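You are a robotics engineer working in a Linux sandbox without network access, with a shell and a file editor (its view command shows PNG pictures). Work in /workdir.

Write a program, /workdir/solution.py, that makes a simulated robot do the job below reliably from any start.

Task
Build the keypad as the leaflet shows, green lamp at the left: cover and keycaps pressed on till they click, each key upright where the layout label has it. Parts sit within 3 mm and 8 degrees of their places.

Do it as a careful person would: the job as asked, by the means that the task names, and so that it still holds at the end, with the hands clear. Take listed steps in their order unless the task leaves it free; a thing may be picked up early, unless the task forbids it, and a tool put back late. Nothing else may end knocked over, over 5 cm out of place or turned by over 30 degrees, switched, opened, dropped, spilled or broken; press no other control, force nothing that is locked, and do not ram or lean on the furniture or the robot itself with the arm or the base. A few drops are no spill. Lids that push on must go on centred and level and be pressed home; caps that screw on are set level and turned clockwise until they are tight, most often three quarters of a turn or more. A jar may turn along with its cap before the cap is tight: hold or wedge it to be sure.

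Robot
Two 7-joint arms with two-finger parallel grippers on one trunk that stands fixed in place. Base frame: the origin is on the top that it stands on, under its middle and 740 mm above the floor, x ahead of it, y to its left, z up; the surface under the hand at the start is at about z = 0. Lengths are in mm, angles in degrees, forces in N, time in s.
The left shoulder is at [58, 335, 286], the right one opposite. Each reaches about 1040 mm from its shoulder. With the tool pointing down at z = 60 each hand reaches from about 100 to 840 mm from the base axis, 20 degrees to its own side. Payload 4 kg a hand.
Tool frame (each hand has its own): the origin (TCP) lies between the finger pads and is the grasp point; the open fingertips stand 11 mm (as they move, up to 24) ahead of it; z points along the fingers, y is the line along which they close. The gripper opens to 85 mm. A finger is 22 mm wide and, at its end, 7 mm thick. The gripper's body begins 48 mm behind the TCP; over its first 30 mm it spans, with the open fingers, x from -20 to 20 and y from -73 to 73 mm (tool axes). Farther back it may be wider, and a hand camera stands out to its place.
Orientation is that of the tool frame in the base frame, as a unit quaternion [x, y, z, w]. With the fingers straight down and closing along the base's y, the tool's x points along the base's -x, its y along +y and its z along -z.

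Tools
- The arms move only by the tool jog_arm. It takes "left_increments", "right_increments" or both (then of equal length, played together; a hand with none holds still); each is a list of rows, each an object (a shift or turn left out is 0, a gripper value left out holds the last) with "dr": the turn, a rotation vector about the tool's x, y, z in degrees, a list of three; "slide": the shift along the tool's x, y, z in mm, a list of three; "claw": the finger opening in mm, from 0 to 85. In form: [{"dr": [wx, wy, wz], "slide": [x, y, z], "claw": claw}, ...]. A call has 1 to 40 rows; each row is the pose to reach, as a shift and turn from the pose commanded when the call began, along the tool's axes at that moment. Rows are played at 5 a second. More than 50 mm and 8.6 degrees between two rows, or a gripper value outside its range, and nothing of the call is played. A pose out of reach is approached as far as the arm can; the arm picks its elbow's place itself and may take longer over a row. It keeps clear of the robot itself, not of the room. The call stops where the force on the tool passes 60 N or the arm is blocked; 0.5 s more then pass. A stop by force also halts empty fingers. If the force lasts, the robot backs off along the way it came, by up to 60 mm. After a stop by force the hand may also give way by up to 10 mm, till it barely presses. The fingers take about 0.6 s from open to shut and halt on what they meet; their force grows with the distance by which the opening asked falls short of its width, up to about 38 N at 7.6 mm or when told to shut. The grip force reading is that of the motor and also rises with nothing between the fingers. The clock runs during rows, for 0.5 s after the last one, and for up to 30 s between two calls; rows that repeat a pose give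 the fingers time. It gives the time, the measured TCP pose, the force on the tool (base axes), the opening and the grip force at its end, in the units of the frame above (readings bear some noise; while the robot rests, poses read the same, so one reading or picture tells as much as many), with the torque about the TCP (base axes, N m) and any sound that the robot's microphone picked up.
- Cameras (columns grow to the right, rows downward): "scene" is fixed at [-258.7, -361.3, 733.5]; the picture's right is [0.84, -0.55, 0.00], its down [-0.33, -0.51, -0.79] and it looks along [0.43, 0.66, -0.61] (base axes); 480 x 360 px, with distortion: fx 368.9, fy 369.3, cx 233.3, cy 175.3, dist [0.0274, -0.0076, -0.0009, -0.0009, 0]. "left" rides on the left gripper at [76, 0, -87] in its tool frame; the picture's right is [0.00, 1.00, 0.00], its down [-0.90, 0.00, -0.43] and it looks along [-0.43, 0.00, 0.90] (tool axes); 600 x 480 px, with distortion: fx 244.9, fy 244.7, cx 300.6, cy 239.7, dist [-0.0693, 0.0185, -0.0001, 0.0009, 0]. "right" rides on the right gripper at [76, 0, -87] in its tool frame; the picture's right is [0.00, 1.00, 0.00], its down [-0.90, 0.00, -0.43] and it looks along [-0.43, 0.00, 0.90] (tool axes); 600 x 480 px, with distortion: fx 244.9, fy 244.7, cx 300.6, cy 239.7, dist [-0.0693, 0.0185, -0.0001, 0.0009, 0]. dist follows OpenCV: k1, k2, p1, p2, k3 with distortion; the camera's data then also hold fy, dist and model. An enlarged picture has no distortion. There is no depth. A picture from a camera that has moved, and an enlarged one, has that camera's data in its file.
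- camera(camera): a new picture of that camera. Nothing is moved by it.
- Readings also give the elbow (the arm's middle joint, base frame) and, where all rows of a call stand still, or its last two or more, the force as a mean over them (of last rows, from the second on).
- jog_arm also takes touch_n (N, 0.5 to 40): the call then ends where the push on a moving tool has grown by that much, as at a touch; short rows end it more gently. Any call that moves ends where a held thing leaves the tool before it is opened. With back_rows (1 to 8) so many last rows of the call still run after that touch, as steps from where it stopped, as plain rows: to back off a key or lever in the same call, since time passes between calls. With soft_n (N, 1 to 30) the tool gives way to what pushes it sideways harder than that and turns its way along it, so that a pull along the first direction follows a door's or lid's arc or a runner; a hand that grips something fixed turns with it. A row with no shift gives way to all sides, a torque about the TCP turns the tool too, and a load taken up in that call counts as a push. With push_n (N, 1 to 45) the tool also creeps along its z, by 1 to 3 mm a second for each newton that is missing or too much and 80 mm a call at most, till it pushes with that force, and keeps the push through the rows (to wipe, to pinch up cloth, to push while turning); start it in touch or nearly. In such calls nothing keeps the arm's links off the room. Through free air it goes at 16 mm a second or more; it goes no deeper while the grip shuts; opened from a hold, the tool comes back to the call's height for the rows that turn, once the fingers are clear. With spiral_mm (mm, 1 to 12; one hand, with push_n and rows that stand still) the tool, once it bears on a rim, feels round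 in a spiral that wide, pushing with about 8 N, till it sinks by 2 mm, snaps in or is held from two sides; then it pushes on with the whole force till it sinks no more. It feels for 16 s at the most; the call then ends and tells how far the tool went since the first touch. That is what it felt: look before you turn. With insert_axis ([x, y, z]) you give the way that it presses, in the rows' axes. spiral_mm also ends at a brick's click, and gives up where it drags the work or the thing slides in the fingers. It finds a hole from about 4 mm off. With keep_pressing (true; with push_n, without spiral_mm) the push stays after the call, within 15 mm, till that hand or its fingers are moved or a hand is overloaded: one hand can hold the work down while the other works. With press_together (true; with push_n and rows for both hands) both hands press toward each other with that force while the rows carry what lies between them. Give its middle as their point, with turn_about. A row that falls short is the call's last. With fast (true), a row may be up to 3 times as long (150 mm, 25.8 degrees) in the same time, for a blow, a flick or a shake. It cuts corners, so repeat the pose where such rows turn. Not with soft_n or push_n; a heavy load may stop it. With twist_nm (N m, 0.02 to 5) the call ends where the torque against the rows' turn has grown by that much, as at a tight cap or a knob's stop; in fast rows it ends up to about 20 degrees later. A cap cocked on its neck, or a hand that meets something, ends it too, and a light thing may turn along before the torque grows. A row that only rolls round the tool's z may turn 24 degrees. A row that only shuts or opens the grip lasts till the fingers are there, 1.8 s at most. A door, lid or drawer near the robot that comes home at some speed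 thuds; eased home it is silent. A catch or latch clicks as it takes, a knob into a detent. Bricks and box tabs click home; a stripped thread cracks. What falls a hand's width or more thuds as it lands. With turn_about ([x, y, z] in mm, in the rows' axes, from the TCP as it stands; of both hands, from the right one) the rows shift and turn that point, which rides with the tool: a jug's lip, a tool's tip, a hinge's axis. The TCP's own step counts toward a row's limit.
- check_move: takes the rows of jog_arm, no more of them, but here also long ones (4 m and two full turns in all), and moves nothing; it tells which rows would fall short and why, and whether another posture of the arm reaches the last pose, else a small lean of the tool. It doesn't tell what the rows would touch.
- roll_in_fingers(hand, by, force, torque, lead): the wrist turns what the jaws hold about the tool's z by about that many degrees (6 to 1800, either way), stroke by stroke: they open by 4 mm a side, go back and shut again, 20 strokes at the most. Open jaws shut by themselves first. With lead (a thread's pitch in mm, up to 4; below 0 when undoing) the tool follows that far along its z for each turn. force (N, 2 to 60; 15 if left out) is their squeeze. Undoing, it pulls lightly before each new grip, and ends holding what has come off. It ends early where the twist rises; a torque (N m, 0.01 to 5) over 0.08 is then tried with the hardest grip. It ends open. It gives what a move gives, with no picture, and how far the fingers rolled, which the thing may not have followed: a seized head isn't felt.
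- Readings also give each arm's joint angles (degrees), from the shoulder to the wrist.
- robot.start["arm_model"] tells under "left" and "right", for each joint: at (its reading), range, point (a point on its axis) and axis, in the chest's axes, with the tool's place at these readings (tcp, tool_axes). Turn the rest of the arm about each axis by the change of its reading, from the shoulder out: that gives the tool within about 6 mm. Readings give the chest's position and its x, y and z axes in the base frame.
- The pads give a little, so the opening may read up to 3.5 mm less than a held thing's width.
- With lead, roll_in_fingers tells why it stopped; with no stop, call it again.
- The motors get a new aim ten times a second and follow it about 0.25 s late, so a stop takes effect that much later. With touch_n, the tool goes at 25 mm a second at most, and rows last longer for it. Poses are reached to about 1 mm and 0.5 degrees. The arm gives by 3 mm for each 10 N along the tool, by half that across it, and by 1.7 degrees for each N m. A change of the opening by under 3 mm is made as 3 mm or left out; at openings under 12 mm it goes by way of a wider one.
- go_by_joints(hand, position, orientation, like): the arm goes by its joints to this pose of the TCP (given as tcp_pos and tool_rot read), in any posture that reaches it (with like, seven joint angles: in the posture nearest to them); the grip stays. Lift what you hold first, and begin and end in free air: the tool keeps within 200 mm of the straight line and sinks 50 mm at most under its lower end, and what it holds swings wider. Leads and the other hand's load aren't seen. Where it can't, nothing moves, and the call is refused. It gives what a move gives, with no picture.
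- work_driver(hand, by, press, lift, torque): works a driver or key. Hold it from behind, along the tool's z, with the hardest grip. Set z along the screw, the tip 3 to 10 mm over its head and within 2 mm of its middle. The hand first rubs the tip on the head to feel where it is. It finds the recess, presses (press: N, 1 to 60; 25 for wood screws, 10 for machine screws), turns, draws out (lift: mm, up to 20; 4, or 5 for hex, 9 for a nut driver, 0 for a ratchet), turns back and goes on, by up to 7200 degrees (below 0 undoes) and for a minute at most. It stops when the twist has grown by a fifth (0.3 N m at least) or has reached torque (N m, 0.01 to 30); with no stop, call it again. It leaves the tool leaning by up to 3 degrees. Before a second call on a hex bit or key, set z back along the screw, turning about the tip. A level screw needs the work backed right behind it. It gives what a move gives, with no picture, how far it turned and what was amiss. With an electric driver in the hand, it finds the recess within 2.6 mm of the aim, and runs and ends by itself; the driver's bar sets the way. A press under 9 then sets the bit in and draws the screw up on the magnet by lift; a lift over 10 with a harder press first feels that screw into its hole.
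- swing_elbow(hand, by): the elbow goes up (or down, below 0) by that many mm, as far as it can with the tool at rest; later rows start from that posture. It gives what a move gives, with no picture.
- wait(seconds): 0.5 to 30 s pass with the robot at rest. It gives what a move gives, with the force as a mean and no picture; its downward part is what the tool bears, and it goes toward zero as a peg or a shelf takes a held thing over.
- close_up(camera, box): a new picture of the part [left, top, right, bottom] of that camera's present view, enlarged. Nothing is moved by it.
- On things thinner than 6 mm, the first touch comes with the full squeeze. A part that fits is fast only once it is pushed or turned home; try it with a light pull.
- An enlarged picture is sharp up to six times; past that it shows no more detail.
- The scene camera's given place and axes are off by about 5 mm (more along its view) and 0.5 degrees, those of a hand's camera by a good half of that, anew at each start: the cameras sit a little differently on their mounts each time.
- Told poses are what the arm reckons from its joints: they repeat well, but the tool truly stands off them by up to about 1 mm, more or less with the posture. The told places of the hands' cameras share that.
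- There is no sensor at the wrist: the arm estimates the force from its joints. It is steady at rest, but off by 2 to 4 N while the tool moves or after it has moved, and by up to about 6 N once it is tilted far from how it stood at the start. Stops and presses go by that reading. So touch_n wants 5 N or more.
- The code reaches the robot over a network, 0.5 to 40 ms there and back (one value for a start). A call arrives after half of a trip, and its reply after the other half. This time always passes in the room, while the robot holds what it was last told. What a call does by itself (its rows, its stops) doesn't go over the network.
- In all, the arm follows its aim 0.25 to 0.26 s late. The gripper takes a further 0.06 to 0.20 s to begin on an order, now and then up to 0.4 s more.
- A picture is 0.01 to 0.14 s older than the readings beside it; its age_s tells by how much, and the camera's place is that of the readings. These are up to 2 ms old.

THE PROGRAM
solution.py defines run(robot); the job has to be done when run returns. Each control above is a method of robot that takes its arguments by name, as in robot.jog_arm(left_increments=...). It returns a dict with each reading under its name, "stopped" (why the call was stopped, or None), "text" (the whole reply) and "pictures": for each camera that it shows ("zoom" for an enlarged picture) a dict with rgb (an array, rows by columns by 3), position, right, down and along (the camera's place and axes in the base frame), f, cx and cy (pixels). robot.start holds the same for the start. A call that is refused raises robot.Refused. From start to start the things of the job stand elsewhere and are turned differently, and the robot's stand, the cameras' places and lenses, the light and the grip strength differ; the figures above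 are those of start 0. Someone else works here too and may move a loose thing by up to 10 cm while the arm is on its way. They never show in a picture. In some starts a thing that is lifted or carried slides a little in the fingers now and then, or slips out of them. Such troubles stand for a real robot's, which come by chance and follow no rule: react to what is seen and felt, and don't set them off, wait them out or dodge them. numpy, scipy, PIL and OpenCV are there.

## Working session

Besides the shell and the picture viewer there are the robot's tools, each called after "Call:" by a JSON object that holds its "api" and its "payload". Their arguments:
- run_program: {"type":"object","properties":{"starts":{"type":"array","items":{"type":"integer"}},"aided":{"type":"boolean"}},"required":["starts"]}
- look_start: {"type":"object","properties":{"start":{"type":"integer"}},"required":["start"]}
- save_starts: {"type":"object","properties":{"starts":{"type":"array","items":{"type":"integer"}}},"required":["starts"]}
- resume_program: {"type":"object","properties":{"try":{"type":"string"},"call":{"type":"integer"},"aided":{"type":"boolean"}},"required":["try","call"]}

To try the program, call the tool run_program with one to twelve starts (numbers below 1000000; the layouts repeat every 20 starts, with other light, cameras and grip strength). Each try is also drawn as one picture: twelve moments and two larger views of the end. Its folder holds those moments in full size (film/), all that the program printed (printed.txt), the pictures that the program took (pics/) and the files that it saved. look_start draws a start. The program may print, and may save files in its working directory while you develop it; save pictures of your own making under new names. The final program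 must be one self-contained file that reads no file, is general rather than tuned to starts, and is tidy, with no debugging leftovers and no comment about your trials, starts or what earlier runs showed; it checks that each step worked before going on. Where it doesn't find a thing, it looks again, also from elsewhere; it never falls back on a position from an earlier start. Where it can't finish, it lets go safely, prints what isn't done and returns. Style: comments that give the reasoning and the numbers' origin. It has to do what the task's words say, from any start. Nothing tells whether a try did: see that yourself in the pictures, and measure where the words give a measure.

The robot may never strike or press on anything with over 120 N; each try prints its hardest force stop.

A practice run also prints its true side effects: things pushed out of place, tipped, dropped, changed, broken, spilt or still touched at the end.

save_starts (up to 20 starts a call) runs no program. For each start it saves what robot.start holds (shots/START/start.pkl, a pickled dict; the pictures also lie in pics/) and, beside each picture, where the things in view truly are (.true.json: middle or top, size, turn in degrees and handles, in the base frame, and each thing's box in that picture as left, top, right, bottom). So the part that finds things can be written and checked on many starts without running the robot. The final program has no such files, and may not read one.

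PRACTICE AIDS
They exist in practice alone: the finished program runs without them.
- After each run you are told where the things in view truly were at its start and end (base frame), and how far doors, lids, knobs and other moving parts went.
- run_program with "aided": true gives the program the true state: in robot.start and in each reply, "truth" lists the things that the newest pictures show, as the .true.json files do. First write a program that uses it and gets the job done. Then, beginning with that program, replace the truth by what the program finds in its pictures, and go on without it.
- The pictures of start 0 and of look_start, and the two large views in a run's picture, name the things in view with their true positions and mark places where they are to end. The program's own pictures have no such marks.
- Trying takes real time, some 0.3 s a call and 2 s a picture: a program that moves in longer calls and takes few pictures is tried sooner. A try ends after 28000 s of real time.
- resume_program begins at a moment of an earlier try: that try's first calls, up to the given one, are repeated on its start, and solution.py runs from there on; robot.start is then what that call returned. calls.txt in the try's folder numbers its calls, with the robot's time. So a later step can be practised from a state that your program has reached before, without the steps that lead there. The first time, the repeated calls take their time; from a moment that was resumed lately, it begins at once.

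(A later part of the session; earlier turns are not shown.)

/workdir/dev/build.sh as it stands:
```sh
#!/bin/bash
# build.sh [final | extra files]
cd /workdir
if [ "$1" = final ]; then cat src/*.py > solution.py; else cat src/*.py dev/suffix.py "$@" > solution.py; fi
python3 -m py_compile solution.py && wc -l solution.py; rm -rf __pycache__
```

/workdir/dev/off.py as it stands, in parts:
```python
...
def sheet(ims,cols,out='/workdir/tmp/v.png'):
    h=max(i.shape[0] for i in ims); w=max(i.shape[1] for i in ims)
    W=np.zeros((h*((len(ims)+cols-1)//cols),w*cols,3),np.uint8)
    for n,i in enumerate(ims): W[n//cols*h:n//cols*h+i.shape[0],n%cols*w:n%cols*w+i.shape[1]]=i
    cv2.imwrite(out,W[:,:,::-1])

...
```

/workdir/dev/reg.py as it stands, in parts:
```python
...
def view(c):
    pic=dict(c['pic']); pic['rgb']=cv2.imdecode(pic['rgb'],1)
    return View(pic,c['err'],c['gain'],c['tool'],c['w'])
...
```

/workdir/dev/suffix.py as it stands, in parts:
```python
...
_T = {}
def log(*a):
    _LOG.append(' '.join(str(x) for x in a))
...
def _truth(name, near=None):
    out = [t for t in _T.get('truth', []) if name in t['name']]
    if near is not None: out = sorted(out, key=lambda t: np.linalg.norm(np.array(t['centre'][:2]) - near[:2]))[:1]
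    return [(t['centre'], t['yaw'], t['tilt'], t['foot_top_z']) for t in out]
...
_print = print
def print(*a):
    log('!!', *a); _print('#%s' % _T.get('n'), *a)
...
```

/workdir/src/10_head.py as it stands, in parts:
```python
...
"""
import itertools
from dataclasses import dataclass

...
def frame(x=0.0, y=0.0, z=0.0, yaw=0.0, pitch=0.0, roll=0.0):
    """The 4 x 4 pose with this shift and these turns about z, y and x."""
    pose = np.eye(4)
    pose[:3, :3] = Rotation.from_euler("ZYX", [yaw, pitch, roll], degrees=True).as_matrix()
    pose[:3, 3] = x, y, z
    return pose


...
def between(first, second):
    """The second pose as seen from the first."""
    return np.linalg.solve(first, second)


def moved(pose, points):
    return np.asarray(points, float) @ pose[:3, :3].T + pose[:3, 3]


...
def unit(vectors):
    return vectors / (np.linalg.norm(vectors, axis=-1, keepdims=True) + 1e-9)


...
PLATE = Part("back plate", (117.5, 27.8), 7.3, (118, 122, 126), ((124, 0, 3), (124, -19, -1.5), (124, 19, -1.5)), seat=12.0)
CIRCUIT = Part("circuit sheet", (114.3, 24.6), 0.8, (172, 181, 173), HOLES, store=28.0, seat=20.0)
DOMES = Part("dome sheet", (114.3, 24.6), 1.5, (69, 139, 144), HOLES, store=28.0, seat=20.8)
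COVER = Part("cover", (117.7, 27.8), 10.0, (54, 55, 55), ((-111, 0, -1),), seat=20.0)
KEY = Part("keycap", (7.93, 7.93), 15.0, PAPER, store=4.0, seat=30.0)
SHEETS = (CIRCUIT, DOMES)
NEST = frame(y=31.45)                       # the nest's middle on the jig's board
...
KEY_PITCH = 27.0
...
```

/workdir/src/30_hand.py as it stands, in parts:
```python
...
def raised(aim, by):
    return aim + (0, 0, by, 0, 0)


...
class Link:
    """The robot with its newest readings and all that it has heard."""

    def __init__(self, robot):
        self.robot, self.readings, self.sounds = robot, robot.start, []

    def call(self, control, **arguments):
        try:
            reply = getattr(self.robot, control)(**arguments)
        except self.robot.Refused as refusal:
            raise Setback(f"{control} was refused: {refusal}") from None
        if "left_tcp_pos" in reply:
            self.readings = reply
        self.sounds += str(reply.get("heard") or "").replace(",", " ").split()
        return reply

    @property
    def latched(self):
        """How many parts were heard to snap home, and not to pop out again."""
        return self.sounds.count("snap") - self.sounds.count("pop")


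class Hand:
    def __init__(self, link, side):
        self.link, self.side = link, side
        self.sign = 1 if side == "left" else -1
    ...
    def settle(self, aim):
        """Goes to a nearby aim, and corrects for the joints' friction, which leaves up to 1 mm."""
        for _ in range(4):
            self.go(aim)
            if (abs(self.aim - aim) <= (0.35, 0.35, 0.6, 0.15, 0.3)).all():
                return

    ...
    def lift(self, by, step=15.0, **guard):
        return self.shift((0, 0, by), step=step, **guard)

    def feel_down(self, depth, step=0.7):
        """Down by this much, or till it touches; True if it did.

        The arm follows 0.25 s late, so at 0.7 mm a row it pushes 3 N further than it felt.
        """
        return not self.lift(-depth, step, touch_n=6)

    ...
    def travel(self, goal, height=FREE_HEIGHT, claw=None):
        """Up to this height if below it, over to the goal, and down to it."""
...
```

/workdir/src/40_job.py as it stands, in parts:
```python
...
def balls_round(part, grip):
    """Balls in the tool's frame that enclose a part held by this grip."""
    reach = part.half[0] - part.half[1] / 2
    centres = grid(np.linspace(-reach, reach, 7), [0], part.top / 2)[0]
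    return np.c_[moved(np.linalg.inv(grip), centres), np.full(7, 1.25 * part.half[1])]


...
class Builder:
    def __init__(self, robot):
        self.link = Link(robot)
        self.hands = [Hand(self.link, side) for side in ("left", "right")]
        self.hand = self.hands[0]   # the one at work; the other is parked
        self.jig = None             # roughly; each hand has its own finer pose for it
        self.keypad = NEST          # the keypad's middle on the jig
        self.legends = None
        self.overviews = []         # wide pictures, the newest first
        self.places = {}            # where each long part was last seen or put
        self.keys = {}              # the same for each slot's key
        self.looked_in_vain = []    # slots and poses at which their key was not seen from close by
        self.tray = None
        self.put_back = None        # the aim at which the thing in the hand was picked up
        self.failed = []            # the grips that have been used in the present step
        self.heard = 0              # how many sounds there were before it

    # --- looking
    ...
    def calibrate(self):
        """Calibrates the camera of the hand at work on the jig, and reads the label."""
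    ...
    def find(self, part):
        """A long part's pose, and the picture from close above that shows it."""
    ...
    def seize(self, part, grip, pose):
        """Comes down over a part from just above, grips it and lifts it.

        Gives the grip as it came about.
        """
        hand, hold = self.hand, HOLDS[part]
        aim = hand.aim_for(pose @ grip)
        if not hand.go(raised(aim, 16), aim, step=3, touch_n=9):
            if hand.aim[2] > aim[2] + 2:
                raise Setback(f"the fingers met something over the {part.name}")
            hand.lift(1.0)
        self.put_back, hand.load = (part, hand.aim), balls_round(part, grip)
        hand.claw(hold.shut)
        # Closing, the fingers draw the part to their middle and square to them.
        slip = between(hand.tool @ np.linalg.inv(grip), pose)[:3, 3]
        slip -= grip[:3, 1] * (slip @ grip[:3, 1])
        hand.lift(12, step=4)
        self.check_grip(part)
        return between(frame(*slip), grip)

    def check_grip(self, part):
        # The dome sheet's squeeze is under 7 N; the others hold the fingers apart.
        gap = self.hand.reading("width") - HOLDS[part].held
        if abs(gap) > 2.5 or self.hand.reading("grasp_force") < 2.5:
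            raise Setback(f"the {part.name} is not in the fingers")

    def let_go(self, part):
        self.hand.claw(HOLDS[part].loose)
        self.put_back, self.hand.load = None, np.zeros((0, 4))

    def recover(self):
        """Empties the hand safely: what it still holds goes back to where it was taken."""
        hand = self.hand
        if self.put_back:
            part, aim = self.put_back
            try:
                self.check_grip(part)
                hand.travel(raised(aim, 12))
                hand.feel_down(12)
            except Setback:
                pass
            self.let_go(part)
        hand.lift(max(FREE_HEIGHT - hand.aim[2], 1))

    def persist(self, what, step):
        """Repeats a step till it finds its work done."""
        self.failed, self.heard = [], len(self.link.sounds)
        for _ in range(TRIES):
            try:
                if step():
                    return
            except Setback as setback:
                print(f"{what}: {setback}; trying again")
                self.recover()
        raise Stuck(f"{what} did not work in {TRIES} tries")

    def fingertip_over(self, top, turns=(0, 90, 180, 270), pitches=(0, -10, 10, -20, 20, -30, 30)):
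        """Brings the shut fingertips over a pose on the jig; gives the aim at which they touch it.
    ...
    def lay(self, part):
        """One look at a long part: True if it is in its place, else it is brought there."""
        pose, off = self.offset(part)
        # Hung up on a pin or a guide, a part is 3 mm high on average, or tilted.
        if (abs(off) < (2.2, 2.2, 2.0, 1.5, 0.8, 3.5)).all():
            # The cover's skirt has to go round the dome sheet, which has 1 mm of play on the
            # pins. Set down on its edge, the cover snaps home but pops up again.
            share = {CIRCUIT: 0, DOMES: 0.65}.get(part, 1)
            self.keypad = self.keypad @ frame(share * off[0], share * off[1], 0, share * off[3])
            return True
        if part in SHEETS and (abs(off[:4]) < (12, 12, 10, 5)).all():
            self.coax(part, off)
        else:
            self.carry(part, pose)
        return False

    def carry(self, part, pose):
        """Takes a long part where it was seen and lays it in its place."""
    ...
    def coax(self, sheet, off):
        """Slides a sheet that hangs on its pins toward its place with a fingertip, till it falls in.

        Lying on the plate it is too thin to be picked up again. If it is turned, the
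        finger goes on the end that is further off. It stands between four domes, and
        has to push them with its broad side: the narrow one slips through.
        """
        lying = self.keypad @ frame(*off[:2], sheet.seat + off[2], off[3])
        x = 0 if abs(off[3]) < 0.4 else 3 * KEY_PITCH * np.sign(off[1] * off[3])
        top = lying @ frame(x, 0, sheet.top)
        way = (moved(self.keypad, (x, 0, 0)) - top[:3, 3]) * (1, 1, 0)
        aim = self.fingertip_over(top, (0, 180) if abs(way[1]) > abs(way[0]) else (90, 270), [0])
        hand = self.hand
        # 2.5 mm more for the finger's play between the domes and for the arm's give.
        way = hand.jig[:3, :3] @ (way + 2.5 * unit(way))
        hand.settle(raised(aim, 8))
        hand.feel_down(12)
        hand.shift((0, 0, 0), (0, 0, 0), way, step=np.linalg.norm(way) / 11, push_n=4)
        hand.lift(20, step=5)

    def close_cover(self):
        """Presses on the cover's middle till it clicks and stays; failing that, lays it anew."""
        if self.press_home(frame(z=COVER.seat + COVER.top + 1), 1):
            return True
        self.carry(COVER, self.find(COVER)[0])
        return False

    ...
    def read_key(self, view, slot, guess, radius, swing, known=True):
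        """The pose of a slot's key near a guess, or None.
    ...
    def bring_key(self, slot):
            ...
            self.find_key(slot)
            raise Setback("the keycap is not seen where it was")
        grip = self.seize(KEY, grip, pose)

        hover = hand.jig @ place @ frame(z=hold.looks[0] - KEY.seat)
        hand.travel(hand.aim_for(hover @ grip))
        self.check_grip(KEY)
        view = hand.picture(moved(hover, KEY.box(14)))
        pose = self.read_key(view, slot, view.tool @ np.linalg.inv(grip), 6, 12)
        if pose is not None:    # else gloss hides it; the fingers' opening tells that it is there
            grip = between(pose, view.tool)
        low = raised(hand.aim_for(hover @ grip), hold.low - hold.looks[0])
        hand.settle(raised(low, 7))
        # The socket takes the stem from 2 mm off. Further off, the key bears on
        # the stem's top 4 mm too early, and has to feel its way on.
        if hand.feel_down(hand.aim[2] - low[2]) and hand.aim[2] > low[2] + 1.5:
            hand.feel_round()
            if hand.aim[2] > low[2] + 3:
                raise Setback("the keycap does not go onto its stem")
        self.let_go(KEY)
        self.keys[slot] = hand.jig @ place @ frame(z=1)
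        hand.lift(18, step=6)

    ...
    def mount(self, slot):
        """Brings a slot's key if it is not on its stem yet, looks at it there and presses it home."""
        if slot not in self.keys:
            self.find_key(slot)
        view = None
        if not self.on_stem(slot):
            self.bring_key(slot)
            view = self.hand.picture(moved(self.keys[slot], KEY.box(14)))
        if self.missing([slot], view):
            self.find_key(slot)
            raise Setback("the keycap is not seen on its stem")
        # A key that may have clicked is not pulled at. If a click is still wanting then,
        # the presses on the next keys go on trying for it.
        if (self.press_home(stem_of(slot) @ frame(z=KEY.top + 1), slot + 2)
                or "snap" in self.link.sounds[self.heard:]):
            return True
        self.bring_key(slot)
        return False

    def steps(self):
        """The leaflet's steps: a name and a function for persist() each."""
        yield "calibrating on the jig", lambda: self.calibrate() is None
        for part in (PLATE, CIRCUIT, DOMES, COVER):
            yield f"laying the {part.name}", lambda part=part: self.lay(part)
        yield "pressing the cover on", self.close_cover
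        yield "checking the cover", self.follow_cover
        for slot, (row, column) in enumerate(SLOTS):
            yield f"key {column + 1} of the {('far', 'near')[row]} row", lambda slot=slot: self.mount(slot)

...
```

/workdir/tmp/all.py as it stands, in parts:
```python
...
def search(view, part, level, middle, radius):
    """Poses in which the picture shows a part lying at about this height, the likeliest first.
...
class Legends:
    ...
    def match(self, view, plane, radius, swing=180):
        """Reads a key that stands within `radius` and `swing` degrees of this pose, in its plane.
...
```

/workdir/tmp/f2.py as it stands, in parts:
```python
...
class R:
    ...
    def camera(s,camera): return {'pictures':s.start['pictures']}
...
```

```bash
cd /workdir && cat > tmp/i3.py <<'E'
import sys,re,glob,numpy as np
np.set_printoptions(suppress=True,precision=1,linewidth=200)
tot=0; allv=[]
for d in sorted(glob.glob('/workdir/runs/0[3-5]*')):
    try: L=open(d+'/log.txt').read().split('\n')
    except: continue
    for i,l in enumerate(L):
        m=re.match(r'\s+read (\d+) (\S+) other (\S+) \[(.*?)\] vs guess \[(.*?)\] \[\(\[(.*?)\], (\S+), (\d+), \[(.*?)\]',l)
        if not m: continue
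        p=np.array(m[4].split(),float); g=np.array(m[5].split(),float); t=np.array(m[6].split(','),float); ft=np.array(m[9].split(','),float)
        if p[2]<36: continue
        tot+=1; allv.append(np.r_[g,p[:2]-t[:2],p[2]-(t[2]-7.5)])
        if np.hypot(*g[:2])>1.8 or abs(p[2]-(t[2]-7.5))>1.8:
            w=[x for x in L[i-3:i] if ' w ' in x]
            print(d[-11:],m[1],m[2],'est',p[:4],'vs guess',g,'truth',t,'tilt',m[8],ft,re.search(r'\[(.*?)\]',w[-1])[1].split()[3:] if w else '',re.search(r' w (\S+)',w[-1])[1] if w else '')
allv=np.array(allv); print(tot,np.percentile(abs(allv),[50,90,98],axis=0))
E
python3 tmp/i3.py
```

```text
037_start14 11 0.84 est [263.6 251.   40.5 -94.6] vs guess [ 0.4  2.1 -4.8] truth [262. 251.  46.] tilt 1 [39. 54.] ['-179.87', '-11.93'] 16.5
037_start14 12 0.86 est [264.1 224.1  41.9 -89.7] vs guess [0.4 2.3 0.5] truth [288. 224.  38.] tilt 0 [30. 45.] ['-180.13', '-11.71'] 16.5
037_start14 13 0.92 est [260.  197.2  40.6 -90.6] vs guess [ 0.4 -0.8 -0.7] truth [289. 196.  38.] tilt 0 [30. 45.] ['-179.91', '-11.82'] 16.7
037_start14 14 0.78 est [261.  169.6  41.6 -91. ] vs guess [ 0.6 -0.  -1.1] truth [289. 170.  38.] tilt 0 [30. 45.] ['-179.91', '-11.93'] 16.7
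037_start14 15 0.91 est [260.6 143.   40.5 -90.2] vs guess [ 0.3  0.1 -0.1] truth [289. 143.  38.] tilt 0 [30. 45.] ['-180.1', '-12.06'] 16.7
038_start13 9 0.91 est [312.5 154.7  40.2 -89.7] vs guess [ 1.9 -0.4  0.7] truth [313. 157.  46.] tilt 2 [38. 53.] ['-270.43', '-11.93'] 16.3
038_start13 11 0.89 est [311.6 102.1  41.5 -91.9] vs guess [ 0.9 -0.1 -1.8] truth [312. 103.  47.] tilt 1 [39. 54.] ['-270.09', '9.74'] 16.3
038_start13 12 0.89 est [311.7  74.8  40.7 -91.7] vs guess [ 0.1 -0.2 -1.3] truth [312. 100.  38.] tilt 0 [30. 45.] ['-270.41', '9.98'] 16.7
038_start13 13 0.95 est [311.8  48.   39.6 -90.6] vs guess [ 0.5 -0.1 -0.5] truth [338.  46.  38.] tilt 0 [30. 45.] ['-270.09', '10.14'] 16.3
038_start13 14 0.86 est [311.7  21.2  41.8 -89.7] vs guess [-0.1 -0.1  0.4] truth [339.  19.  38.] tilt 0 [30. 45.] ['-270.09', '9.82'] 16.7
038_start13 15 0.92 est [310.4  -6.7  40.7 -90. ] vs guess [ 0.8 -0.1 -0.1] truth [338.  -8.  38.] tilt 0 [30. 45.] ['-269.89', '9.9'] 16.7
038_start15 12 0.86 est [308.7 273.8  41.6 -92.2] vs guess [ 0.1 -0.3 -2.4] truth [312. 300.  38.] tilt 0 [30. 45.] ['-179.78', '-12.63'] 16.8
038_start15 13 0.89 est [310.9 247.   39.6 -91.2] vs guess [ 0.1 -0.2 -1.1] truth [339. 246.  38.] tilt 0 [30. 45.] ['-180.08', '-12.06'] 16.8
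038_start15 14 0.86 est [310.1 219.8  40.6 -89.7] vs guess [-0.1 -0.4  0.1] truth [338. 219.  38.] tilt 0 [30. 45.] ['-179.77', '-11.82'] 16.8
038_start15 15 0.88 est [310.2 193.   42.1 -89.1] vs guess [-0.1 -0.2  1.1] truth [338. 192.  38.] tilt 0 [30. 45.] ['-180.15', '-11.59'] 16.8
038_start25 12 0.87 est [312.8 -25.9  39.9 -94.3] vs guess [ 0.   1.  -4.1] truth [312.   1.  38.] tilt 0 [30. 45.] ['-90.25', '-12.09'] 16.7
038_start25 13 0.90 est [312.4 -53.   41.5 -89.8] vs guess [0.2 0.2 0.6] truth [339. -53.  38.] tilt 0 [30. 45.] ['-180.34', '-21.9'] 16.7
038_start25 14 0.85 est [311.  -79.   40.  -90.3] vs guess [ 0.4 -0.5  0.1] truth [338. -79.  38.] tilt 0 [30. 45.] ['-180.35', '-12.4'] 16.7
038_start25 15 0.90 est [ 310.9 -107.6   41.1  -89.7] vs guess [ 0.6 -0.4  1. ] truth [ 338. -106.   38.] tilt 0 [30. 45.] ['-180.7', '-11.82'] 16.7
038_start27 1 0.75 est [292.8   7.5  38.1 -89.1] vs guess [-0.5  1.9  1.3] truth [287.   7.  45.] tilt 0 [38. 53.] ['-180.36', '-32.16'] 16.8
038_start27 7 0.53 est [ 290.6 -153.9   38.8  -90. ] vs guess [-0.8  2.   0.1] truth [ 285. -155.   46.] tilt 0 [39. 54.] ['-180.17', '-32.16'] 16.8
038_start27 7 0.46 est [ 285.4 -156.1   39.   -90.6] vs guess [ 0.5 -4.  -0.3] truth [ 285. -156.   44.] tilt 3 [36. 52.] ['-180.3', '-32.05'] 16.5
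038_start27 7 0.43 est [ 283.2 -152.5   39.4  -90.4] vs guess [-1.6 -5.1 -0.5] truth [ 284. -154.   47.] tilt 0 [39. 54.] ['-179.97', '-32.05'] 16.8
038_start29 6 0.83 est [289.2 470.3  41.1 -89.8] vs guess [ 0.1  1.9 -0.3] truth [286. 470.  47.] tilt 1 [39. 55.] ['-179.45', '-12.17'] 16.5
038_start29 12 0.89 est [261.8 523.7  40.3 -90.5] vs guess [-0.   0.  -0.8] truth [262. 551.  38.] tilt 0 [30. 45.] ['-89.65', '-12.26'] 16.8
038_start29 13 0.91 est [261.5 496.4  40.9 -90.8] vs guess [ 0.4 -0.2 -1.1] truth [289. 498.  38.] tilt 0 [30. 45.] ['-179.67', '-12.06'] 16.8
038_start29 14 0.76 est [261.7 469.5  39.3 -90. ] vs guess [ 0.3  0.1 -0.4] truth [289. 471.  38.] tilt 0 [30. 45.] ['-89.61', '-12.17'] 16.8
038_start29 15 0.92 est [261.8 442.9  40.7 -89.6] vs guess [ 0.4 -0.1 -0.3] truth [289. 444.  38.] tilt 0 [30. 45.] ['-179.29', '-12.05'] 16.8
044_start19 12 0.83 est [310.2 226.7  39.8 -91.5] vs guess [-0.4 -0.6 -0.8] truth [312. 251.  38.] tilt 0 [30. 45.] ['-180.68', '-12.06'] 16.4
044_start19 13 0.90 est [308.2 199.7  40.8 -90.9] vs guess [-0.5 -0.4 -0.6] truth [338. 197.  38.] tilt 0 [30. 45.] ['-180.34', '-11.93'] 16.8
044_start19 14 0.87 est [309.4 172.4  42.  -91.3] vs guess [ 0.   0.4 -0.5] truth [337. 170.  38.] tilt 0 [30. 45.] ['-180.82', '-12.29'] 16.4
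044_start19 15 0.87 est [308.3 145.2  40.8 -89.6] vs guess [ 0.  -0.2  0.8] truth [338. 142.  38.] tilt 0 [30. 45.] ['-180.34', '-12.29'] 16.4
044_start28 12 0.89 est [262.6 524.5  42.1 -90.1] vs guess [-0.4 -0.5 -0.3] truth [289. 525.  38.] tilt 0 [30. 45.] ['-89.85', '-11.94'] 16.8
044_start28 13 0.90 est [261.7 497.1  39.3 -89. ] vs guess [-0.2  0.1  0.7] truth [289. 497.  38.] tilt 0 [30. 45.] ['-179.74', '-12.17'] 16.8
044_start28 14 0.68 est [261.6 470.6  41.6 -89.3] vs guess [-0.2 -0.7  0.3] truth [289. 470.  38.] tilt 0 [30. 45.] ['-89.62', '-11.93'] 16.8
044_start28 15 0.91 est [261.9 443.5  41.  -90. ] vs guess [-0.  -0.3 -0.2] truth [289. 443.  38.] tilt 0 [30. 45.] ['-179.85', '-12.05'] 16.8
045_start17 12 0.83 est [310.2 374.1  42.2 -88.8] vs guess [ 0.3 -0.   1.1] truth [312. 402.  38.] tilt 0 [30. 45.] ['-179.92', '-12.06'] 16.8
045_start17 13 0.88 est [311.1 346.5  40.7 -89.6] vs guess [ 0.3 -0.1  0.3] truth [339. 347.  38.] tilt 0 [30. 45.] ['-179.89', '-11.82'] 16.8
045_start17 14 0.82 est [310.7 318.6  40.4 -91.1] vs guess [ 0.2 -0.2 -1.1] truth [339. 320.  38.] tilt 0 [30. 45.] ['-269.97', '-11.94'] 16.8
045_start17 15 0.87 est [311.5 292.5  41.3 -90.1] vs guess [ 0.1 -0.3 -0.2] truth [339. 293.  38.] tilt 0 [30. 45.] ['-269.86', '-12.02'] 16.8
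045_start18 0 0.84 est [339.8 483.6  41.1 -91. ] vs guess [-1.9  0.2 -0.8] truth [339. 482.  47.] tilt 1 [39. 55.] ['-90.19', '-12.1'] 16.8
045_start18 12 0.82 est [311.7 373.   41.4 -93.1] vs guess [ 0.6 -0.4 -2.9] truth [339. 374.  38.] tilt 0 [30. 45.] ['-180.25', '-11.82'] 16.8
045_start18 13 0.87 est [312.  347.   40.4 -90.2] vs guess [ 0.4  0.6 -0.2] truth [339. 347.  38.] tilt 0 [30. 45.] ['-180.09', '-11.93'] 16.8
045_start18 14 0.78 est [312.9 319.8  40.2 -91.3] vs guess [ 0.5  2.1 -1.1] truth [338. 320.  38.] tilt 0 [30. 45.] ['-180.23', '-11.82'] 16.5
045_start18 15 0.86 est [311.5 292.6  40.9 -89.6] vs guess [0.6 0.1 0.5] truth [339. 293.  38.] tilt 0 [30. 45.] ['-180.14', '-12.29'] 16.8
045_start22 12 0.84 est [310.8 174.7  40.3 -88.6] vs guess [ 0.3 -0.2  1.1] truth [312. 200.  38.] tilt 0 [30. 45.] ['-179.63', '-12.05'] 16.8
045_start22 13 0.88 est [309.4 148.4  40.5 -90. ] vs guess [ 0.1 -0.2 -0.3] truth [339. 146.  38.] tilt 0 [30. 45.] ['-179.67', '-12.17'] 16.8
045_start22 14 0.84 est [312.  119.8  40.2 -90.1] vs guess [ 0.3 -0.1 -0.2] truth [339. 121.  38.] tilt 0 [30. 45.] ['-179.91', '10.21'] 16.8
045_start22 15 0.88 est [311.1  93.   39.9 -90.2] vs guess [ 0.4 -0.4 -0.3] truth [339.  93.  38.] tilt 0 [30. 45.] ['-179.9', '10.1'] 16.8
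045_start23 12 0.86 est [309.5 274.8  41.4 -91.4] vs guess [ 0.1 -0.6 -0.9] truth [312. 301.  38.] tilt 0 [30. 45.] ['-180.48', '-11.71'] 16.8
045_start23 13 0.91 est [310.8 248.6  41.7 -90.1] vs guess [-0.6 -0.3  0.4] truth [338. 247.  38.] tilt 0 [30. 45.] ['-180.58', '-12.06'] 16.8
045_start23 14 0.81 est [309.1 219.7  41.4 -89.9] vs guess [ 0.3 -0.1  0.8] truth [338. 220.  38.] tilt 0 [30. 45.] ['-270.67', '-11.94'] 16.8
045_start23 15 0.86 est [310.1 194.1  40.6 -91.4] vs guess [-0.3  0.  -0.7] truth [338. 193.  38.] tilt 0 [30. 45.] ['-270.66', '-11.86'] 16.8
045_start31 12 0.84 est [310.3 323.7  40.8 -90.8] vs guess [ 0.5  0.1 -0.5] truth [338. 324.  38.] tilt 0 [30. 45.] ['-180.34', '-12.63'] 16.7
045_start31 13 0.90 est [310.9 297.   42.4 -90.3] vs guess [ 0.6 -0.1  0. ] truth [338. 297.  38.] tilt 0 [30. 45.] ['-180.35', '-12.06'] 16.7
045_start31 14 0.84 est [310.3 271.   41.  -88.8] vs guess [0.3 0.3 1.1] truth [338. 270.  38.] tilt 0 [30. 45.] ['-179.91', '-12.06'] 16.7
045_start31 15 0.90 est [310.2 242.5  41.3 -90.1] vs guess [ 0.3 -0.1  0.3] truth [338. 243.  38.] tilt 0 [30. 45.] ['-180.37', '-11.93'] 16.7
045_start34 2 0.85 est [289.9 278.4  39.3 -91. ] vs guess [ 0.1  1.9 -0.6] truth [288. 278.  45.] tilt 1 [37. 53.] ['-180.33', '-11.93'] 16.4
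045_start49 12 0.86 est [262.4 526.   40.4 -95.6] vs guess [ 0.1 -0.3 -5.4] truth [287. 526.  38.] tilt 0 [30. 45.] ['-90.16', '-12.18'] 16.8
045_start49 13 0.89 est [262.9 499.1  40.7 -90.7] vs guess [ 0.2 -0.2 -0.5] truth [287. 499.  38.] tilt 0 [30. 45.] ['-180.24', '-12.06'] 16.8
045_start49 14 0.78 est [261.2 471.4  40.6 -90.4] vs guess [ 0.4 -0.1 -0.5] truth [288. 472.  38.] tilt 0 [30. 45.] ['-89.92', '-12.01'] 16.8
045_start49 15 0.90 est [261.6 444.9  40.6 -89.6] vs guess [ 0.4 -0.6  0.5] truth [287. 444.  38.] tilt 0 [30. 45.] ['-180.02', '-12.17'] 16.8
046_start16 12 0.83 est [ 308.6 -225.3   42.1  -89.9] vs guess [0.3 0.1 0.6] truth [ 312. -198.   38.] tilt 0 [30. 45.] ['-180.52', '-12.06'] 16.8
046_start16 13 0.91 est [ 310.4 -252.5   39.7  -91. ] vs guess [ 0.4  0.3 -0.3] truth [ 338. -253.   38.] tilt 0 [30. 45.] ['-180.67', '-11.93'] 16.8
046_start16 14 0.84 est [ 308.2 -279.5   41.2  -91.2] vs guess [ 0.3 -0.7 -0.3] truth [ 338. -280.   38.] tilt 0 [30. 45.] ['-180.91', '-11.71'] 16.8
046_start16 15 0.91 est [ 307.  -306.7   40.6  -90.5] vs guess [ 0.1 -0.  -0.2] truth [ 338. -307.   38.] tilt 0 [30. 45.] ['-180.33', '-11.71'] 16.8
046_start17 12 0.81 est [310.6 372.7  41.9 -88.6] vs guess [ 0.3 -0.1  1.6] truth [312. 401.  38.] tilt 0 [30. 45.] ['-180.13', '-12.05'] 16.8
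046_start17 13 0.88 est [311.4 345.8  41.  -90.5] vs guess [ 0.3 -0.5 -0. ] truth [339. 347.  38.] tilt 0 [30. 45.] ['-180.49', '-12.05'] 16.8
046_start17 14 0.82 est [310.7 318.4  41.6 -91.1] vs guess [ 0.9 -0.3 -1.2] truth [339. 320.  38.] tilt 0 [30. 45.] ['-269.9', '-12.01'] 16.8
046_start17 15 0.84 est [311.2 292.2  41.4 -90.9] vs guess [ 0.2 -0.3 -0.6] truth [339. 293.  38.] tilt 0 [30. 45.] ['-270.31', '-12.1'] 16.3
046_start34 12 0.82 est [261.1 223.6  40.8 -92. ] vs guess [ 0.2  0.2 -2.3] truth [262. 250.  38.] tilt 0 [30. 45.] ['-179.76', '-12.17'] 16.7
046_start34 13 0.90 est [260.1 197.6  40.3 -89.3] vs guess [-0.2 -0.1  0.1] truth [288. 198.  38.] tilt 0 [30. 45.] ['-179.42', '-11.82'] 16.7
046_start34 14 0.82 est [260.8 169.5  42.1 -88.9] vs guess [-0.1  0.2  0.8] truth [289. 171.  38.] tilt 0 [30. 45.] ['-179.68', '-12.29'] 16.7
046_start34 15 0.93 est [259.9 143.1  40.9 -89.8] vs guess [ 0.1 -0.4  0. ] truth [289. 144.  38.] tilt 0 [30. 45.] ['-179.78', '-11.82'] 16.7
046_start36 12 0.84 est [ 311.1 -226.8   41.2  -88.2] vs guess [ 0.3 -0.5  2.2] truth [ 339. -226.   38.] tilt 0 [30. 45.] ['-180.35', '-11.93'] 16.8
046_start36 13 0.85 est [ 311.8 -254.    41.4  -90.5] vs guess [ 0.3 -0.1  0. ] truth [ 339. -252.   38.] tilt 0 [30. 45.] ['-180.49', '-11.94'] 16.8
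046_start36 14 0.76 est [ 311.2 -280.6   40.3  -91.7] vs guess [ 0.1  0.2 -1.2] truth [ 339. -281.   38.] tilt 0 [30. 45.] ['-180.57', '-11.93'] 16.8
046_start36 15 0.87 est [ 310.1 -308.    41.   -89.4] vs guess [0.3 0.1 0.8] truth [ 338. -308.   38.] tilt 0 [30. 45.] ['-180.22', '-12.4'] 16.8
046_start45 12 0.89 est [312.5 -25.2  41.2 -91.6] vs guess [ 0.5 -0.3 -1.8] truth [312.   1.  38.] tilt 0 [30. 45.] ['-89.8', '-12.1'] 16.8
046_start45 13 0.87 est [312.  -50.6  40.7 -88.7] vs guess [-1.  -0.1  1.2] truth [339. -54.  38.] tilt 0 [30. 45.] ['-179.96', '-22.01'] 16.8
046_start45 14 0.83 est [313.1 -78.1  40.9 -90.3] vs guess [-0.7  0.3 -0.6] truth [339. -80.  38.] tilt 0 [30. 45.] ['-179.77', '-12.17'] 16.8
046_start45 15 0.90 est [ 312.4 -105.2   40.5  -89.2] vs guess [-0.8 -0.5  0.5] truth [ 339. -107.   38.] tilt 0 [30. 45.] ['-179.65', '-12.06'] 16.8
046_start47 12 0.87 est [261.9 -76.1  41.7 -89.6] vs guess [ 0.4 -0.   0.3] truth [289. -75.  38.] tilt 0 [30. 45.] ['-179.92', '-12.06'] 16.8
046_start47 13 0.93 est [ 262.3 -103.6   41.9  -90.5] vs guess [ 0.1 -0.4 -0.4] truth [ 289. -103.   38.] tilt 0 [30. 45.] ['-180.09', '-21.68'] 16.8
046_start47 14 0.83 est [ 260.5 -130.2   41.5  -89.9] vs guess [-0.  -1.8  0.1] truth [ 289. -130.   38.] tilt 0 [30. 45.] ['-180.', '-12.06'] 16.8
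046_start47 15 0.92 est [ 261.9 -157.3   41.5  -89. ] vs guess [0.3 0.1 0.8] truth [ 289. -156.   38.] tilt 0 [30. 45.] ['-179.78', '-12.17'] 16.8
046_start49 12 0.87 est [262.1 525.9  40.5 -89. ] vs guess [-0.1 -0.3  1.6] truth [262. 552.  38.] tilt 0 [30. 45.] ['-90.56', '-12.09'] 16.8
046_start49 13 0.89 est [259.6 498.4  41.1 -91. ] vs guess [ 0.2  0.2 -1.1] truth [289. 497.  38.] tilt 0 [30. 45.] ['-179.91', '-12.29'] 16.8
046_start49 14 0.78 est [260.1 471.6  39.4 -90.6] vs guess [-0.5 -0.1 -0.4] truth [289. 470.  38.] tilt 0 [30. 45.] ['-90.18', '-12.18'] 16.8
046_start49 15 0.91 est [260.1 444.3  41.3 -89.7] vs guess [-0.1 -0.4  0.6] truth [288. 443.  38.] tilt 0 [30. 45.] ['-180.25', '-12.29'] 16.8
053_start20 12 0.90 est [262.4 325.3  41.  -88.3] vs guess [-0.8  0.   1.6] truth [289. 324.  38.] tilt 0 [30. 45.] ['-269.86', '-32.18'] 16.7
053_start20 13 0.86 est [262.5 296.8  41.2 -90.6] vs guess [ 0.2 -0.3 -0.6] truth [289. 296.  38.] tilt 0 [30. 45.] ['-180.', '-11.82'] 16.7
053_start20 14 0.78 est [263.2 270.   41.4 -89.5] vs guess [-0.3  0.2  0.5] truth [288. 270.  38.] tilt 0 [30. 45.] ['-270.', '-22.27'] 16.7
053_start20 15 0.91 est [263.6 242.4  40.7 -90.1] vs guess [0.7 0.7 0.1] truth [288. 242.  38.] tilt 0 [30. 45.] ['-180.22', '-12.17'] 16.7
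053_start21 11 0.88 est [311.9 243.4  41.7 -90.2] vs guess [5.8 0.2 0.3] truth [312. 250.  44.] tilt 4 [36. 53.] ['-270.48', '-12.02'] 16.1
053_start24 12 0.90 est [312.6 274.3  40.8 -91.4] vs guess [ 0.  -0.4 -0.5] truth [339. 274.  38.] tilt 0 [30. 45.] ['-180.91', '-11.93'] 16.8
053_start24 13 0.89 est [309.6 247.7  39.5 -89.7] vs guess [-0.4  0.1  0.5] truth [339. 246.  38.] tilt 0 [30. 45.] ['-270.23', '-11.53'] 16.8
053_start24 14 0.85 est [311.6 219.3  41.3 -90.5] vs guess [0.4 0.  0.1] truth [339. 219.  38.] tilt 0 [30. 45.] ['-270.65', '-12.1'] 16.8
053_start24 15 0.84 est [310.7 194.4  41.3 -89.2] vs guess [-0.9  0.3  1.1] truth [339. 192.  38.] tilt 0 [30. 45.] ['-270.36', '-12.34'] 16.8
053_start26 12 0.86 est [313.1 373.9  41.  -93.6] vs guess [ 0.   0.4 -3.2] truth [339. 375.  38.] tilt 0 [30. 45.] ['-90.44', '-12.01'] 16.7
053_start26 13 0.88 est [311.2 347.5  40.7 -91. ] vs guess [-0.2 -0.5 -0.9] truth [339. 348.  38.] tilt 0 [30. 45.] ['-180.13', '-12.52'] 16.7
053_start26 14 0.81 est [311.2 319.9  41.3 -90.3] vs guess [ 0.1 -0.5 -0.6] truth [339. 321.  38.] tilt 0 [30. 45.] ['-179.77', '-11.93'] 16.7
053_start26 15 0.91 est [311.2 293.4  41.5 -90.3] vs guess [ 0.4 -0.7 -0.3] truth [339. 294.  38.] tilt 0 [30. 45.] ['-180.04', '-11.82'] 16.7
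053_start30 0 0.88 est [339.1 430.8  40.2 -89.3] vs guess [1. 0. 1.] truth [339. 432.  45.] tilt 1 [38. 53.] ['-270.33', '9.99'] 16.3
053_start30 12 0.80 est [310.9 325.1  41.3 -90.5] vs guess [ 0.  -0.6  0. ] truth [312. 351.  38.] tilt 0 [31. 46.] ['-180.48', '-11.82'] 16.6
053_start30 13 0.93 est [310.  297.5  39.5 -90. ] vs guess [-0.  -0.1  0.2] truth [339. 298.  38.] tilt 0 [31. 46.] ['-180.23', '-12.17'] 16.6
053_start30 14 0.86 est [310.9 271.6  39.9 -91.5] vs guess [ 0.1  0.4 -1.1] truth [339. 270.  38.] tilt 0 [31. 46.] ['-180.43', '-11.71'] 16.6
053_start30 15 0.89 est [310.6 243.6  39.8 -90.1] vs guess [ 0.4 -0.2  0.4] truth [338. 243.  38.] tilt 0 [31. 46.] ['-180.56', '-12.29'] 16.6
053_start32 12 0.85 est [312.8 273.3  40.2 -88.6] vs guess [0.2 0.5 2.1] truth [339. 275.  38.] tilt 0 [30. 45.] ['-180.7', '-12.06'] 16.8
053_start32 13 0.88 est [310.7 247.3  41.5 -90.4] vs guess [-0.  -0.6 -0. ] truth [339. 247.  38.] tilt 0 [30. 45.] ['-180.37', '-11.82'] 16.8
053_start32 14 0.83 est [310.6 219.5  41.1 -91.1] vs guess [ 0.2 -0.3 -0.6] truth [339. 220.  38.] tilt 0 [30. 45.] ['-180.47', '-11.82'] 16.8
053_start32 15 0.91 est [310.9 192.8  40.9 -90. ] vs guess [-0.1  0.4  0.6] truth [339. 193.  38.] tilt 0 [30. 45.] ['-180.59', '-11.93'] 16.8
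053_start33 2 0.80 est [340.3 130.3  40.7 -87.9] vs guess [-0.6  2.4  1.4] truth [338. 130.  46.] tilt 1 [39. 54.] ['-179.3', '-11.82'] 16.3
053_start33 10 0.83 est [315.1 129.2  40.1 -90.9] vs guess [-0.6  2.  -1.2] truth [313. 129.  46.] tilt 1 [38. 53.] ['-179.76', '-11.93'] 16.3
053_start33 12 0.72 est [312.   75.2  41.  -90.1] vs guess [-0.8  0.3 -0.5] truth [339.  75.  38.] tilt 0 [30. 45.] ['-179.54', '9.87'] 16.8
053_start33 13 0.89 est [313.   48.3  41.2 -89.8] vs guess [-0.8 -0.2  0.2] truth [339.  48.  38.] tilt 0 [30. 45.] ['-180.01', '-11.93'] 16.8
053_start33 14 0.73 est [311.2  19.4  42.  -89. ] vs guess [0.7 0.8 0.4] truth [339.  21.  38.] tilt 0 [30. 45.] ['-89.46', '-12.09'] 16.8
053_start33 15 0.84 est [312.7  -6.   40.3 -87.9] vs guess [-0.2  0.6  1.6] truth [340.  -6.  38.] tilt 0 [30. 45.] ['-89.53', '9.9'] 16.8
053_start35 12 0.85 est [310.8 275.6  40.5 -89. ] vs guess [-0.1 -0.7  1.2] truth [312. 301.  38.] tilt 0 [30. 45.] ['-180.22', '-12.06'] 16.7
053_start35 13 0.93 est [312.1 248.2  40.9 -91.4] vs guess [-0.3 -0.4 -1. ] truth [339. 247.  38.] tilt 0 [30. 45.] ['-180.35', '-12.4'] 16.7
053_start35 14 0.83 est [310.4 220.5  41.4 -89.5] vs guess [ 0.2 -0.4  0.8] truth [339. 220.  38.] tilt 0 [30. 45.] ['-180.22', '-11.93'] 16.7
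053_start35 15 0.93 est [310.9 194.2  41.  -90.4] vs guess [ 0.4 -0.5 -0.1] truth [339. 193.  38.] tilt 0 [30. 45.] ['-180.28', '-11.94'] 16.7
053_start38 12 0.85 est [310.8 373.1  40.4 -91. ] vs guess [-0.3 -0.4 -0.8] truth [339. 374.  38.] tilt 0 [30. 45.] ['-180.2', '-11.93'] 16.8
053_start38 13 0.92 est [311.6 345.8  40.7 -90.7] vs guess [ 0.  -0.1 -0.1] truth [339. 347.  38.] tilt 0 [30. 45.] ['-180.58', '-12.06'] 16.8
053_start38 14 0.87 est [311.3 319.5  40.8 -91.5] vs guess [-0.3  0.4 -0.6] truth [338. 320.  38.] tilt 0 [30. 45.] ['-180.92', '-12.29'] 16.8
053_start38 15 0.89 est [309.4 292.5  41.4 -89.6] vs guess [-0.1 -0.2  0.8] truth [339. 293.  38.] tilt 0 [30. 45.] ['-180.34', '-11.71'] 16.8
053_start39 12 0.84 est [311.  224.1  41.2 -92.9] vs guess [ 0.6 -0.  -2.3] truth [312. 252.  38.] tilt 0 [30. 45.] ['-180.59', '-12.29'] 16.8
053_start39 13 0.92 est [309.4 197.3  41.3 -91.2] vs guess [ 0.  -0.3 -0.9] truth [339. 197.  38.] tilt 0 [30. 45.] ['-180.26', '-11.71'] 16.8
053_start39 14 0.82 est [310.  170.4  40.2 -89.9] vs guess [0.3 0.2 0.5] truth [338. 170.  38.] tilt 0 [30. 45.] ['-180.33', '-11.93'] 16.8
053_start39 15 0.86 est [309.3 142.6  40.9 -89.9] vs guess [ 0.6 -0.2  0.8] truth [338. 143.  38.] tilt 0 [30. 45.] ['-180.7', '-11.82'] 16.8
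053_start43 12 0.85 est [309.9 272.2  39.8 -92.3] vs guess [ 0.1 -0.8 -2.1] truth [338. 274.  38.] tilt 0 [30. 45.] ['-180.22', '-11.93'] 16.7
053_start43 13 0.88 est [310.5 244.4  39.8 -91. ] vs guess [ 0.4 -0.6 -0.6] truth [339. 247.  38.] tilt 0 [30. 45.] ['-180.44', '-12.29'] 16.7
053_start43 14 0.81 est [309.7 218.6  41.4 -90.6] vs guess [ 0.3 -0.3 -0.3] truth [339. 220.  38.] tilt 0 [30. 45.] ['-270.33', '-12.1'] 16.7
053_start43 15 0.85 est [310.1 191.9  40.8 -89.5] vs guess [-0.5 -0.2  0.8] truth [339. 192.  38.] tilt 0 [30. 45.] ['-270.33', '-12.1'] 16.7
532 [[ 0.3  0.3  0.6  0.6  0.5  0.4]
 [ 0.6  0.7  1.6 27.6  1.5 10.5]
 [ 0.9  1.8  3.2 29.  25.9 11.3]]
```

```bash
cd /workdir && python3 - <<'E'
import re
def sub(f,a,b):
    s=open(f).read(); assert s.count(a)==1,(a,s.count(a)); open(f,'w').write(s.replace(a,b))
J='src/40_job.py'; H='src/30_hand.py'
sub(H,'''    @property
    def latched(self):
        """How many parts were heard to snap home, and not to pop out again."""
        return self.sounds.count("snap") - self.sounds.count("pop")
''','''    @property
    def snaps(self):
        return self.sounds.count("snap")

    @property
    def latched(self):
        """How many parts were heard to snap home, and not to pop out again."""
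        return self.snaps - self.sounds.count("pop")
''')
sub(J,'''        self.put_back = None        # the aim at which the thing in the hand was picked up
''','''        self.taken = None           # the part in the hand, and the aim and the snaps at its pick-up
''')
sub(J,'''        self.heard = 0              # how many sounds there were before it
''','''        self.snaps = 0              # how many there were before that step
''')
sub(J,'''        self.put_back, hand.load = (part, hand.aim), balls_round(part, grip)
''','''        self.taken, hand.load = (part, hand.aim, self.link.snaps), balls_round(part, grip)
''')
sub(J,'''        self.put_back, self.hand.load = None, np.zeros((0, 4))
''','''        self.taken, self.hand.load = None, np.zeros((0, 4))
''')
sub(J,'''        """Empties the hand safely: what it still holds goes back to where it was taken."""
        hand = self.hand
        if self.put_back:
            part, aim = self.put_back
            try:
                self.check_grip(part)
                hand.travel(raised(aim, 12))
                hand.feel_down(12)
            except Setback:
                pass
            self.let_go(part)
''','''        """Empties the hand safely: what it still holds goes back to where it was taken.

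        A part that has snapped home meanwhile stays, as it would take the keypad along.
        """
        hand = self.hand
        if self.taken:
            part, aim, snaps = self.taken
            if self.link.snaps == snaps:
                with contextlib.suppress(Setback):
                    self.check_grip(part)
                    hand.travel(raised(aim, 12))
                    hand.feel_down(12)
            self.let_go(part)
''')
sub('src/10_head.py','import itertools\n','import contextlib\nimport itertools\n')
sub(J,"self.failed, self.heard = [], len(self.link.sounds)","self.failed, self.snaps = [], self.link.snaps")
sub(J,'''                or "snap" in self.link.sounds[self.heard:]):''','''                or self.link.snaps > self.snaps):''')
sub(J,'''            if hand.aim[2] > low[2] + 3:
''','''            if hand.aim[2] > low[2] + 3 and self.link.snaps == self.snaps:
''')
sub(J,'''        pose = self.read_key(view, slot, view.tool @ np.linalg.inv(grip), 6, 12)
        if pose is not None:    # else gloss hides it; the fingers' opening tells that it is there
            grip = between(pose, view.tool)
''','''        expected = view.tool @ np.linalg.inv(grip)
        pose = self.read_key(view, slot, expected, 8, 12)
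        if pose is not None:    # else gloss hides it; the fingers' opening tells that it is there
            # A key that has slid down in the fingers seems to have come toward the camera.
            # It is really further along the line of sight, still between the fingers.
            sight = moved(pose, (0, 0, KEY.top)) - view.pose[:3, 3]
            shift = (expected - pose)[:2, 3]
            pose[:3, 3] += sight * max(shift @ sight[:2], 0) / (sight[:2] @ sight[:2])
            grip = between(pose, view.tool)
''')
sub(J,'''        lying = self.keypad @ frame(*off[:2], sheet.seat + off[2], off[3])
        x = 0 if abs(off[3]) < 0.4 else 3 * KEY_PITCH * np.sign(off[1] * off[3])
        top = lying @ frame(x, 0, sheet.top)
        way = (moved(self.keypad, (x, 0, 0)) - top[:3, 3]) * (1, 1, 0)
        aim = self.fingertip_over(top, (0, 180) if abs(way[1]) > abs(way[0]) else (90, 270), [0])
        hand = self.hand
        # 2.5 mm more for the finger's play between the domes and for the arm's give.
        way = hand.jig[:3, :3] @ (way + 2.5 * unit(way))
        hand.settle(raised(aim, 8))
        hand.feel_down(12)
        hand.shift((0, 0, 0), (0, 0, 0), way, step=np.linalg.norm(way) / 11, push_n=4)
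        hand.lift(20, step=5)
''','''        x = 0 if abs(off[3]) < 0.4 else 3 * KEY_PITCH * np.sign(off[1] * off[3])
        top = moved(self.keypad @ frame(z=sheet.seat) @ frame(*off), (x, 0, sheet.top))
        way = (moved(self.keypad, (x, 0, 0)) - top) * (1, 1, 0)
        aim = self.fingertip_over(frame(*top), (0, 180) if abs(way[1]) > abs(way[0]) else (90, 270), [0])
        hand = self.hand
        hand.settle(raised(aim, 6))
        # The smooth sheet is dragged with about 4 N on it. The rubber is only pushed
        # sideways: pressed down while it is tilted, it may wedge itself in the other.
        hand.lift(-7.5 if sheet is CIRCUIT else -5.5, step=1)
        # 2.5 mm more for the finger's play between the domes and for the arm's give.
        way = hand.jig[:3, :3] @ (way + 2.5 * unit(way))
        hand.shift(way, step=np.linalg.norm(way) / 11)
        hand.lift(20, step=5)
''')
sub(J,'''            share = {CIRCUIT: 0, DOMES: 0.65}.get(part, 1)
''','''            share = {PLATE: 1, DOMES: 0.65}.get(part, 0)
''')
sub(J,'''        """Presses on the cover's middle till it clicks and stays; failing that, lays it anew."""
''','''        """Lays the cover and presses its middle till it clicks and stays; failing that, lays it anew."""
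        if not self.lay(COVER):
            return False
''')
sub(J,'''        for part in (PLATE, CIRCUIT, DOMES, COVER):
''','''        for part in (PLATE, CIRCUIT, DOMES):
''')
sub(J,'''        yield "pressing the cover on", self.close_cover
''','''        yield "laying and pressing the cover", self.close_cover
''')
E
cat > dev/p3.py <<'E'

def probe(robot):
    side = 'right' if robot.start['left_tcp_pos'][1] > 715 and robot.start['left_tcp_pos'][2] > 280 else 'left'
    robot.camera(camera=side)
    c = _truth('back plate')[0][0]; nest = (c[0], c[1] + 6.3)
    b = Builder(robot)
    b.hand = b.hands[side == 'right']
    b.jig = frame(*nest, 0, -90) @ np.linalg.inv(NEST)
    for h in b.hands: h.leaflet = nest[0] + 155
    b.calibrate()
    _offset = b.offset
    def offset(part):
        pose, off = _offset(part); _print('#%d' % _T['n'], part.name[:4], off.round(1).tolist(), _truth(part.name.split()[0])[0][2:]); return pose, off
    b.offset = offset
    table = {388: ((4, 0, 0), (0, 4, 0)), 337: ((0, -4, 0), (0, 0, 1.5)), -212: ((0, 0, -1.5), (-3, -3, 0)), -12: ((0, 4, 0), (2, -4, -1)), 238: ((-3, 3, 1), (5, 6, 0)), 287: ((-3, 0, 0), (3, 0, 0)), 88: ((0, 3, 1.2), (0, -3, 0))}
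    offs = table[min(table, key=lambda y: abs(y - nest[1]))]
    for part, o in zip(SHEETS, offs):
        _print('offset', o)
        b.keypad = NEST @ frame(o[0], o[1], 0, o[2])
        b.carry(part, b.find(part)[0])
        b.keypad = NEST
        b.persist(part.name, lambda: b.lay(part))
E
dev/build.sh dev/p3.py
```

```text
1650 solution.py
```

Call:
{"api": "resume_program", "payload": {"try": "053_start38", "call": 50, "aided": true}}

```text
start 38: the program ran to its end; ended at 147 s after 39 calls; force stops 0; side effects: none; picture: runs/060_start38/film.png
truly, at the start (base frame, mm): keypad back plate middle [70.0, 626.0, 7.0], turned -116.0 degrees; keypad circuit sheet middle [432.0, 680.0, 28.0], turned -91.0 degrees; rubber dome sheet middle [350.0, 684.0, 31.0], turned -89.0 degrees; keypad cover middle [431.0, 390.0, 8.0], turned -88.0 degrees; keycap middle [198.0, 20.0, 12.0], turned -111.0 degrees; keycap middle [153.0, 34.0, 12.0], turned -105.0 degrees; keycap middle [246.0, 4.0, 12.0], turned -107.0 degrees; keycap middle [186.0, 132.0, 12.0], turned -113.0 degrees; keycap middle [291.0, -14.0, 12.0], turned -107.0 degrees; keycap middle [278.0, 96.0, 12.0], turned -104.0 degrees; keycap middle [261.0, 50.0, 12.0], turned -107.0 degrees; keycap middle [169.0, 86.0, 12.0], turned -110.0 degrees; keycap middle [249.0, 163.0, 12.0], turned -105.0 degrees; keycap middle [342.0, 129.0, 12.0], turned -107.0 degrees; keycap middle [217.0, 67.0, 12.0], turned -113.0 degrees; keycap middle [204.0, 178.0, 12.0], turned -109.0 degrees
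truly, at the end (base frame, mm): keypad back plate middle [325.0, 381.0, 19.0], turned -90.0 degrees; keypad circuit sheet middle [432.0, 680.0, 28.0], turned -91.0 degrees; rubber dome sheet middle [350.0, 684.0, 31.0], turned -89.0 degrees; keypad cover middle [431.0, 390.0, 8.0], turned -88.0 degrees; keycap middle [198.0, 20.0, 12.0], turned -111.0 degrees; keycap middle [153.0, 34.0, 12.0], turned -105.0 degrees; keycap middle [246.0, 4.0, 12.0], turned -107.0 degrees; keycap middle [186.0, 132.0, 12.0], turned -113.0 degrees; keycap middle [291.0, -14.0, 12.0], turned -107.0 degrees; keycap middle [278.0, 96.0, 12.0], turned -104.0 degrees; keycap middle [261.0, 50.0, 12.0], turned -107.0 degrees; keycap middle [169.0, 86.0, 12.0], turned -110.0 degrees; keycap middle [249.0, 163.0, 12.0], turned -105.0 degrees; keycap middle [342.0, 129.0, 12.0], turned -107.0 degrees; keycap middle [217.0, 67.0, 12.0], turned -113.0 degrees; keycap middle [204.0, 178.0, 12.0], turned -109.0 degrees
offset (4, 0, 0)
#39 Traceback (most recent call last):
  File "solution.py", line 1621, in run
    (globals().get('probe') or _run)(rec)
    ~~~~~~~~~~~~~~~~~~~~~~~~~~~~~~~~^^^^^
  File "solution.py", line 1648, in probe
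    b.carry(part, b.find(part)[0])
    ~~~~~~~^^^^^^^^^^^^^^^^^^^^^^^
  File "solution.py", line 1297, in carry
    raise Setback(f"the {part.name} is no longer where it was")
<run_path>.Setback: the circuit sheet is no longer where it was

calls 39 real s 48
```

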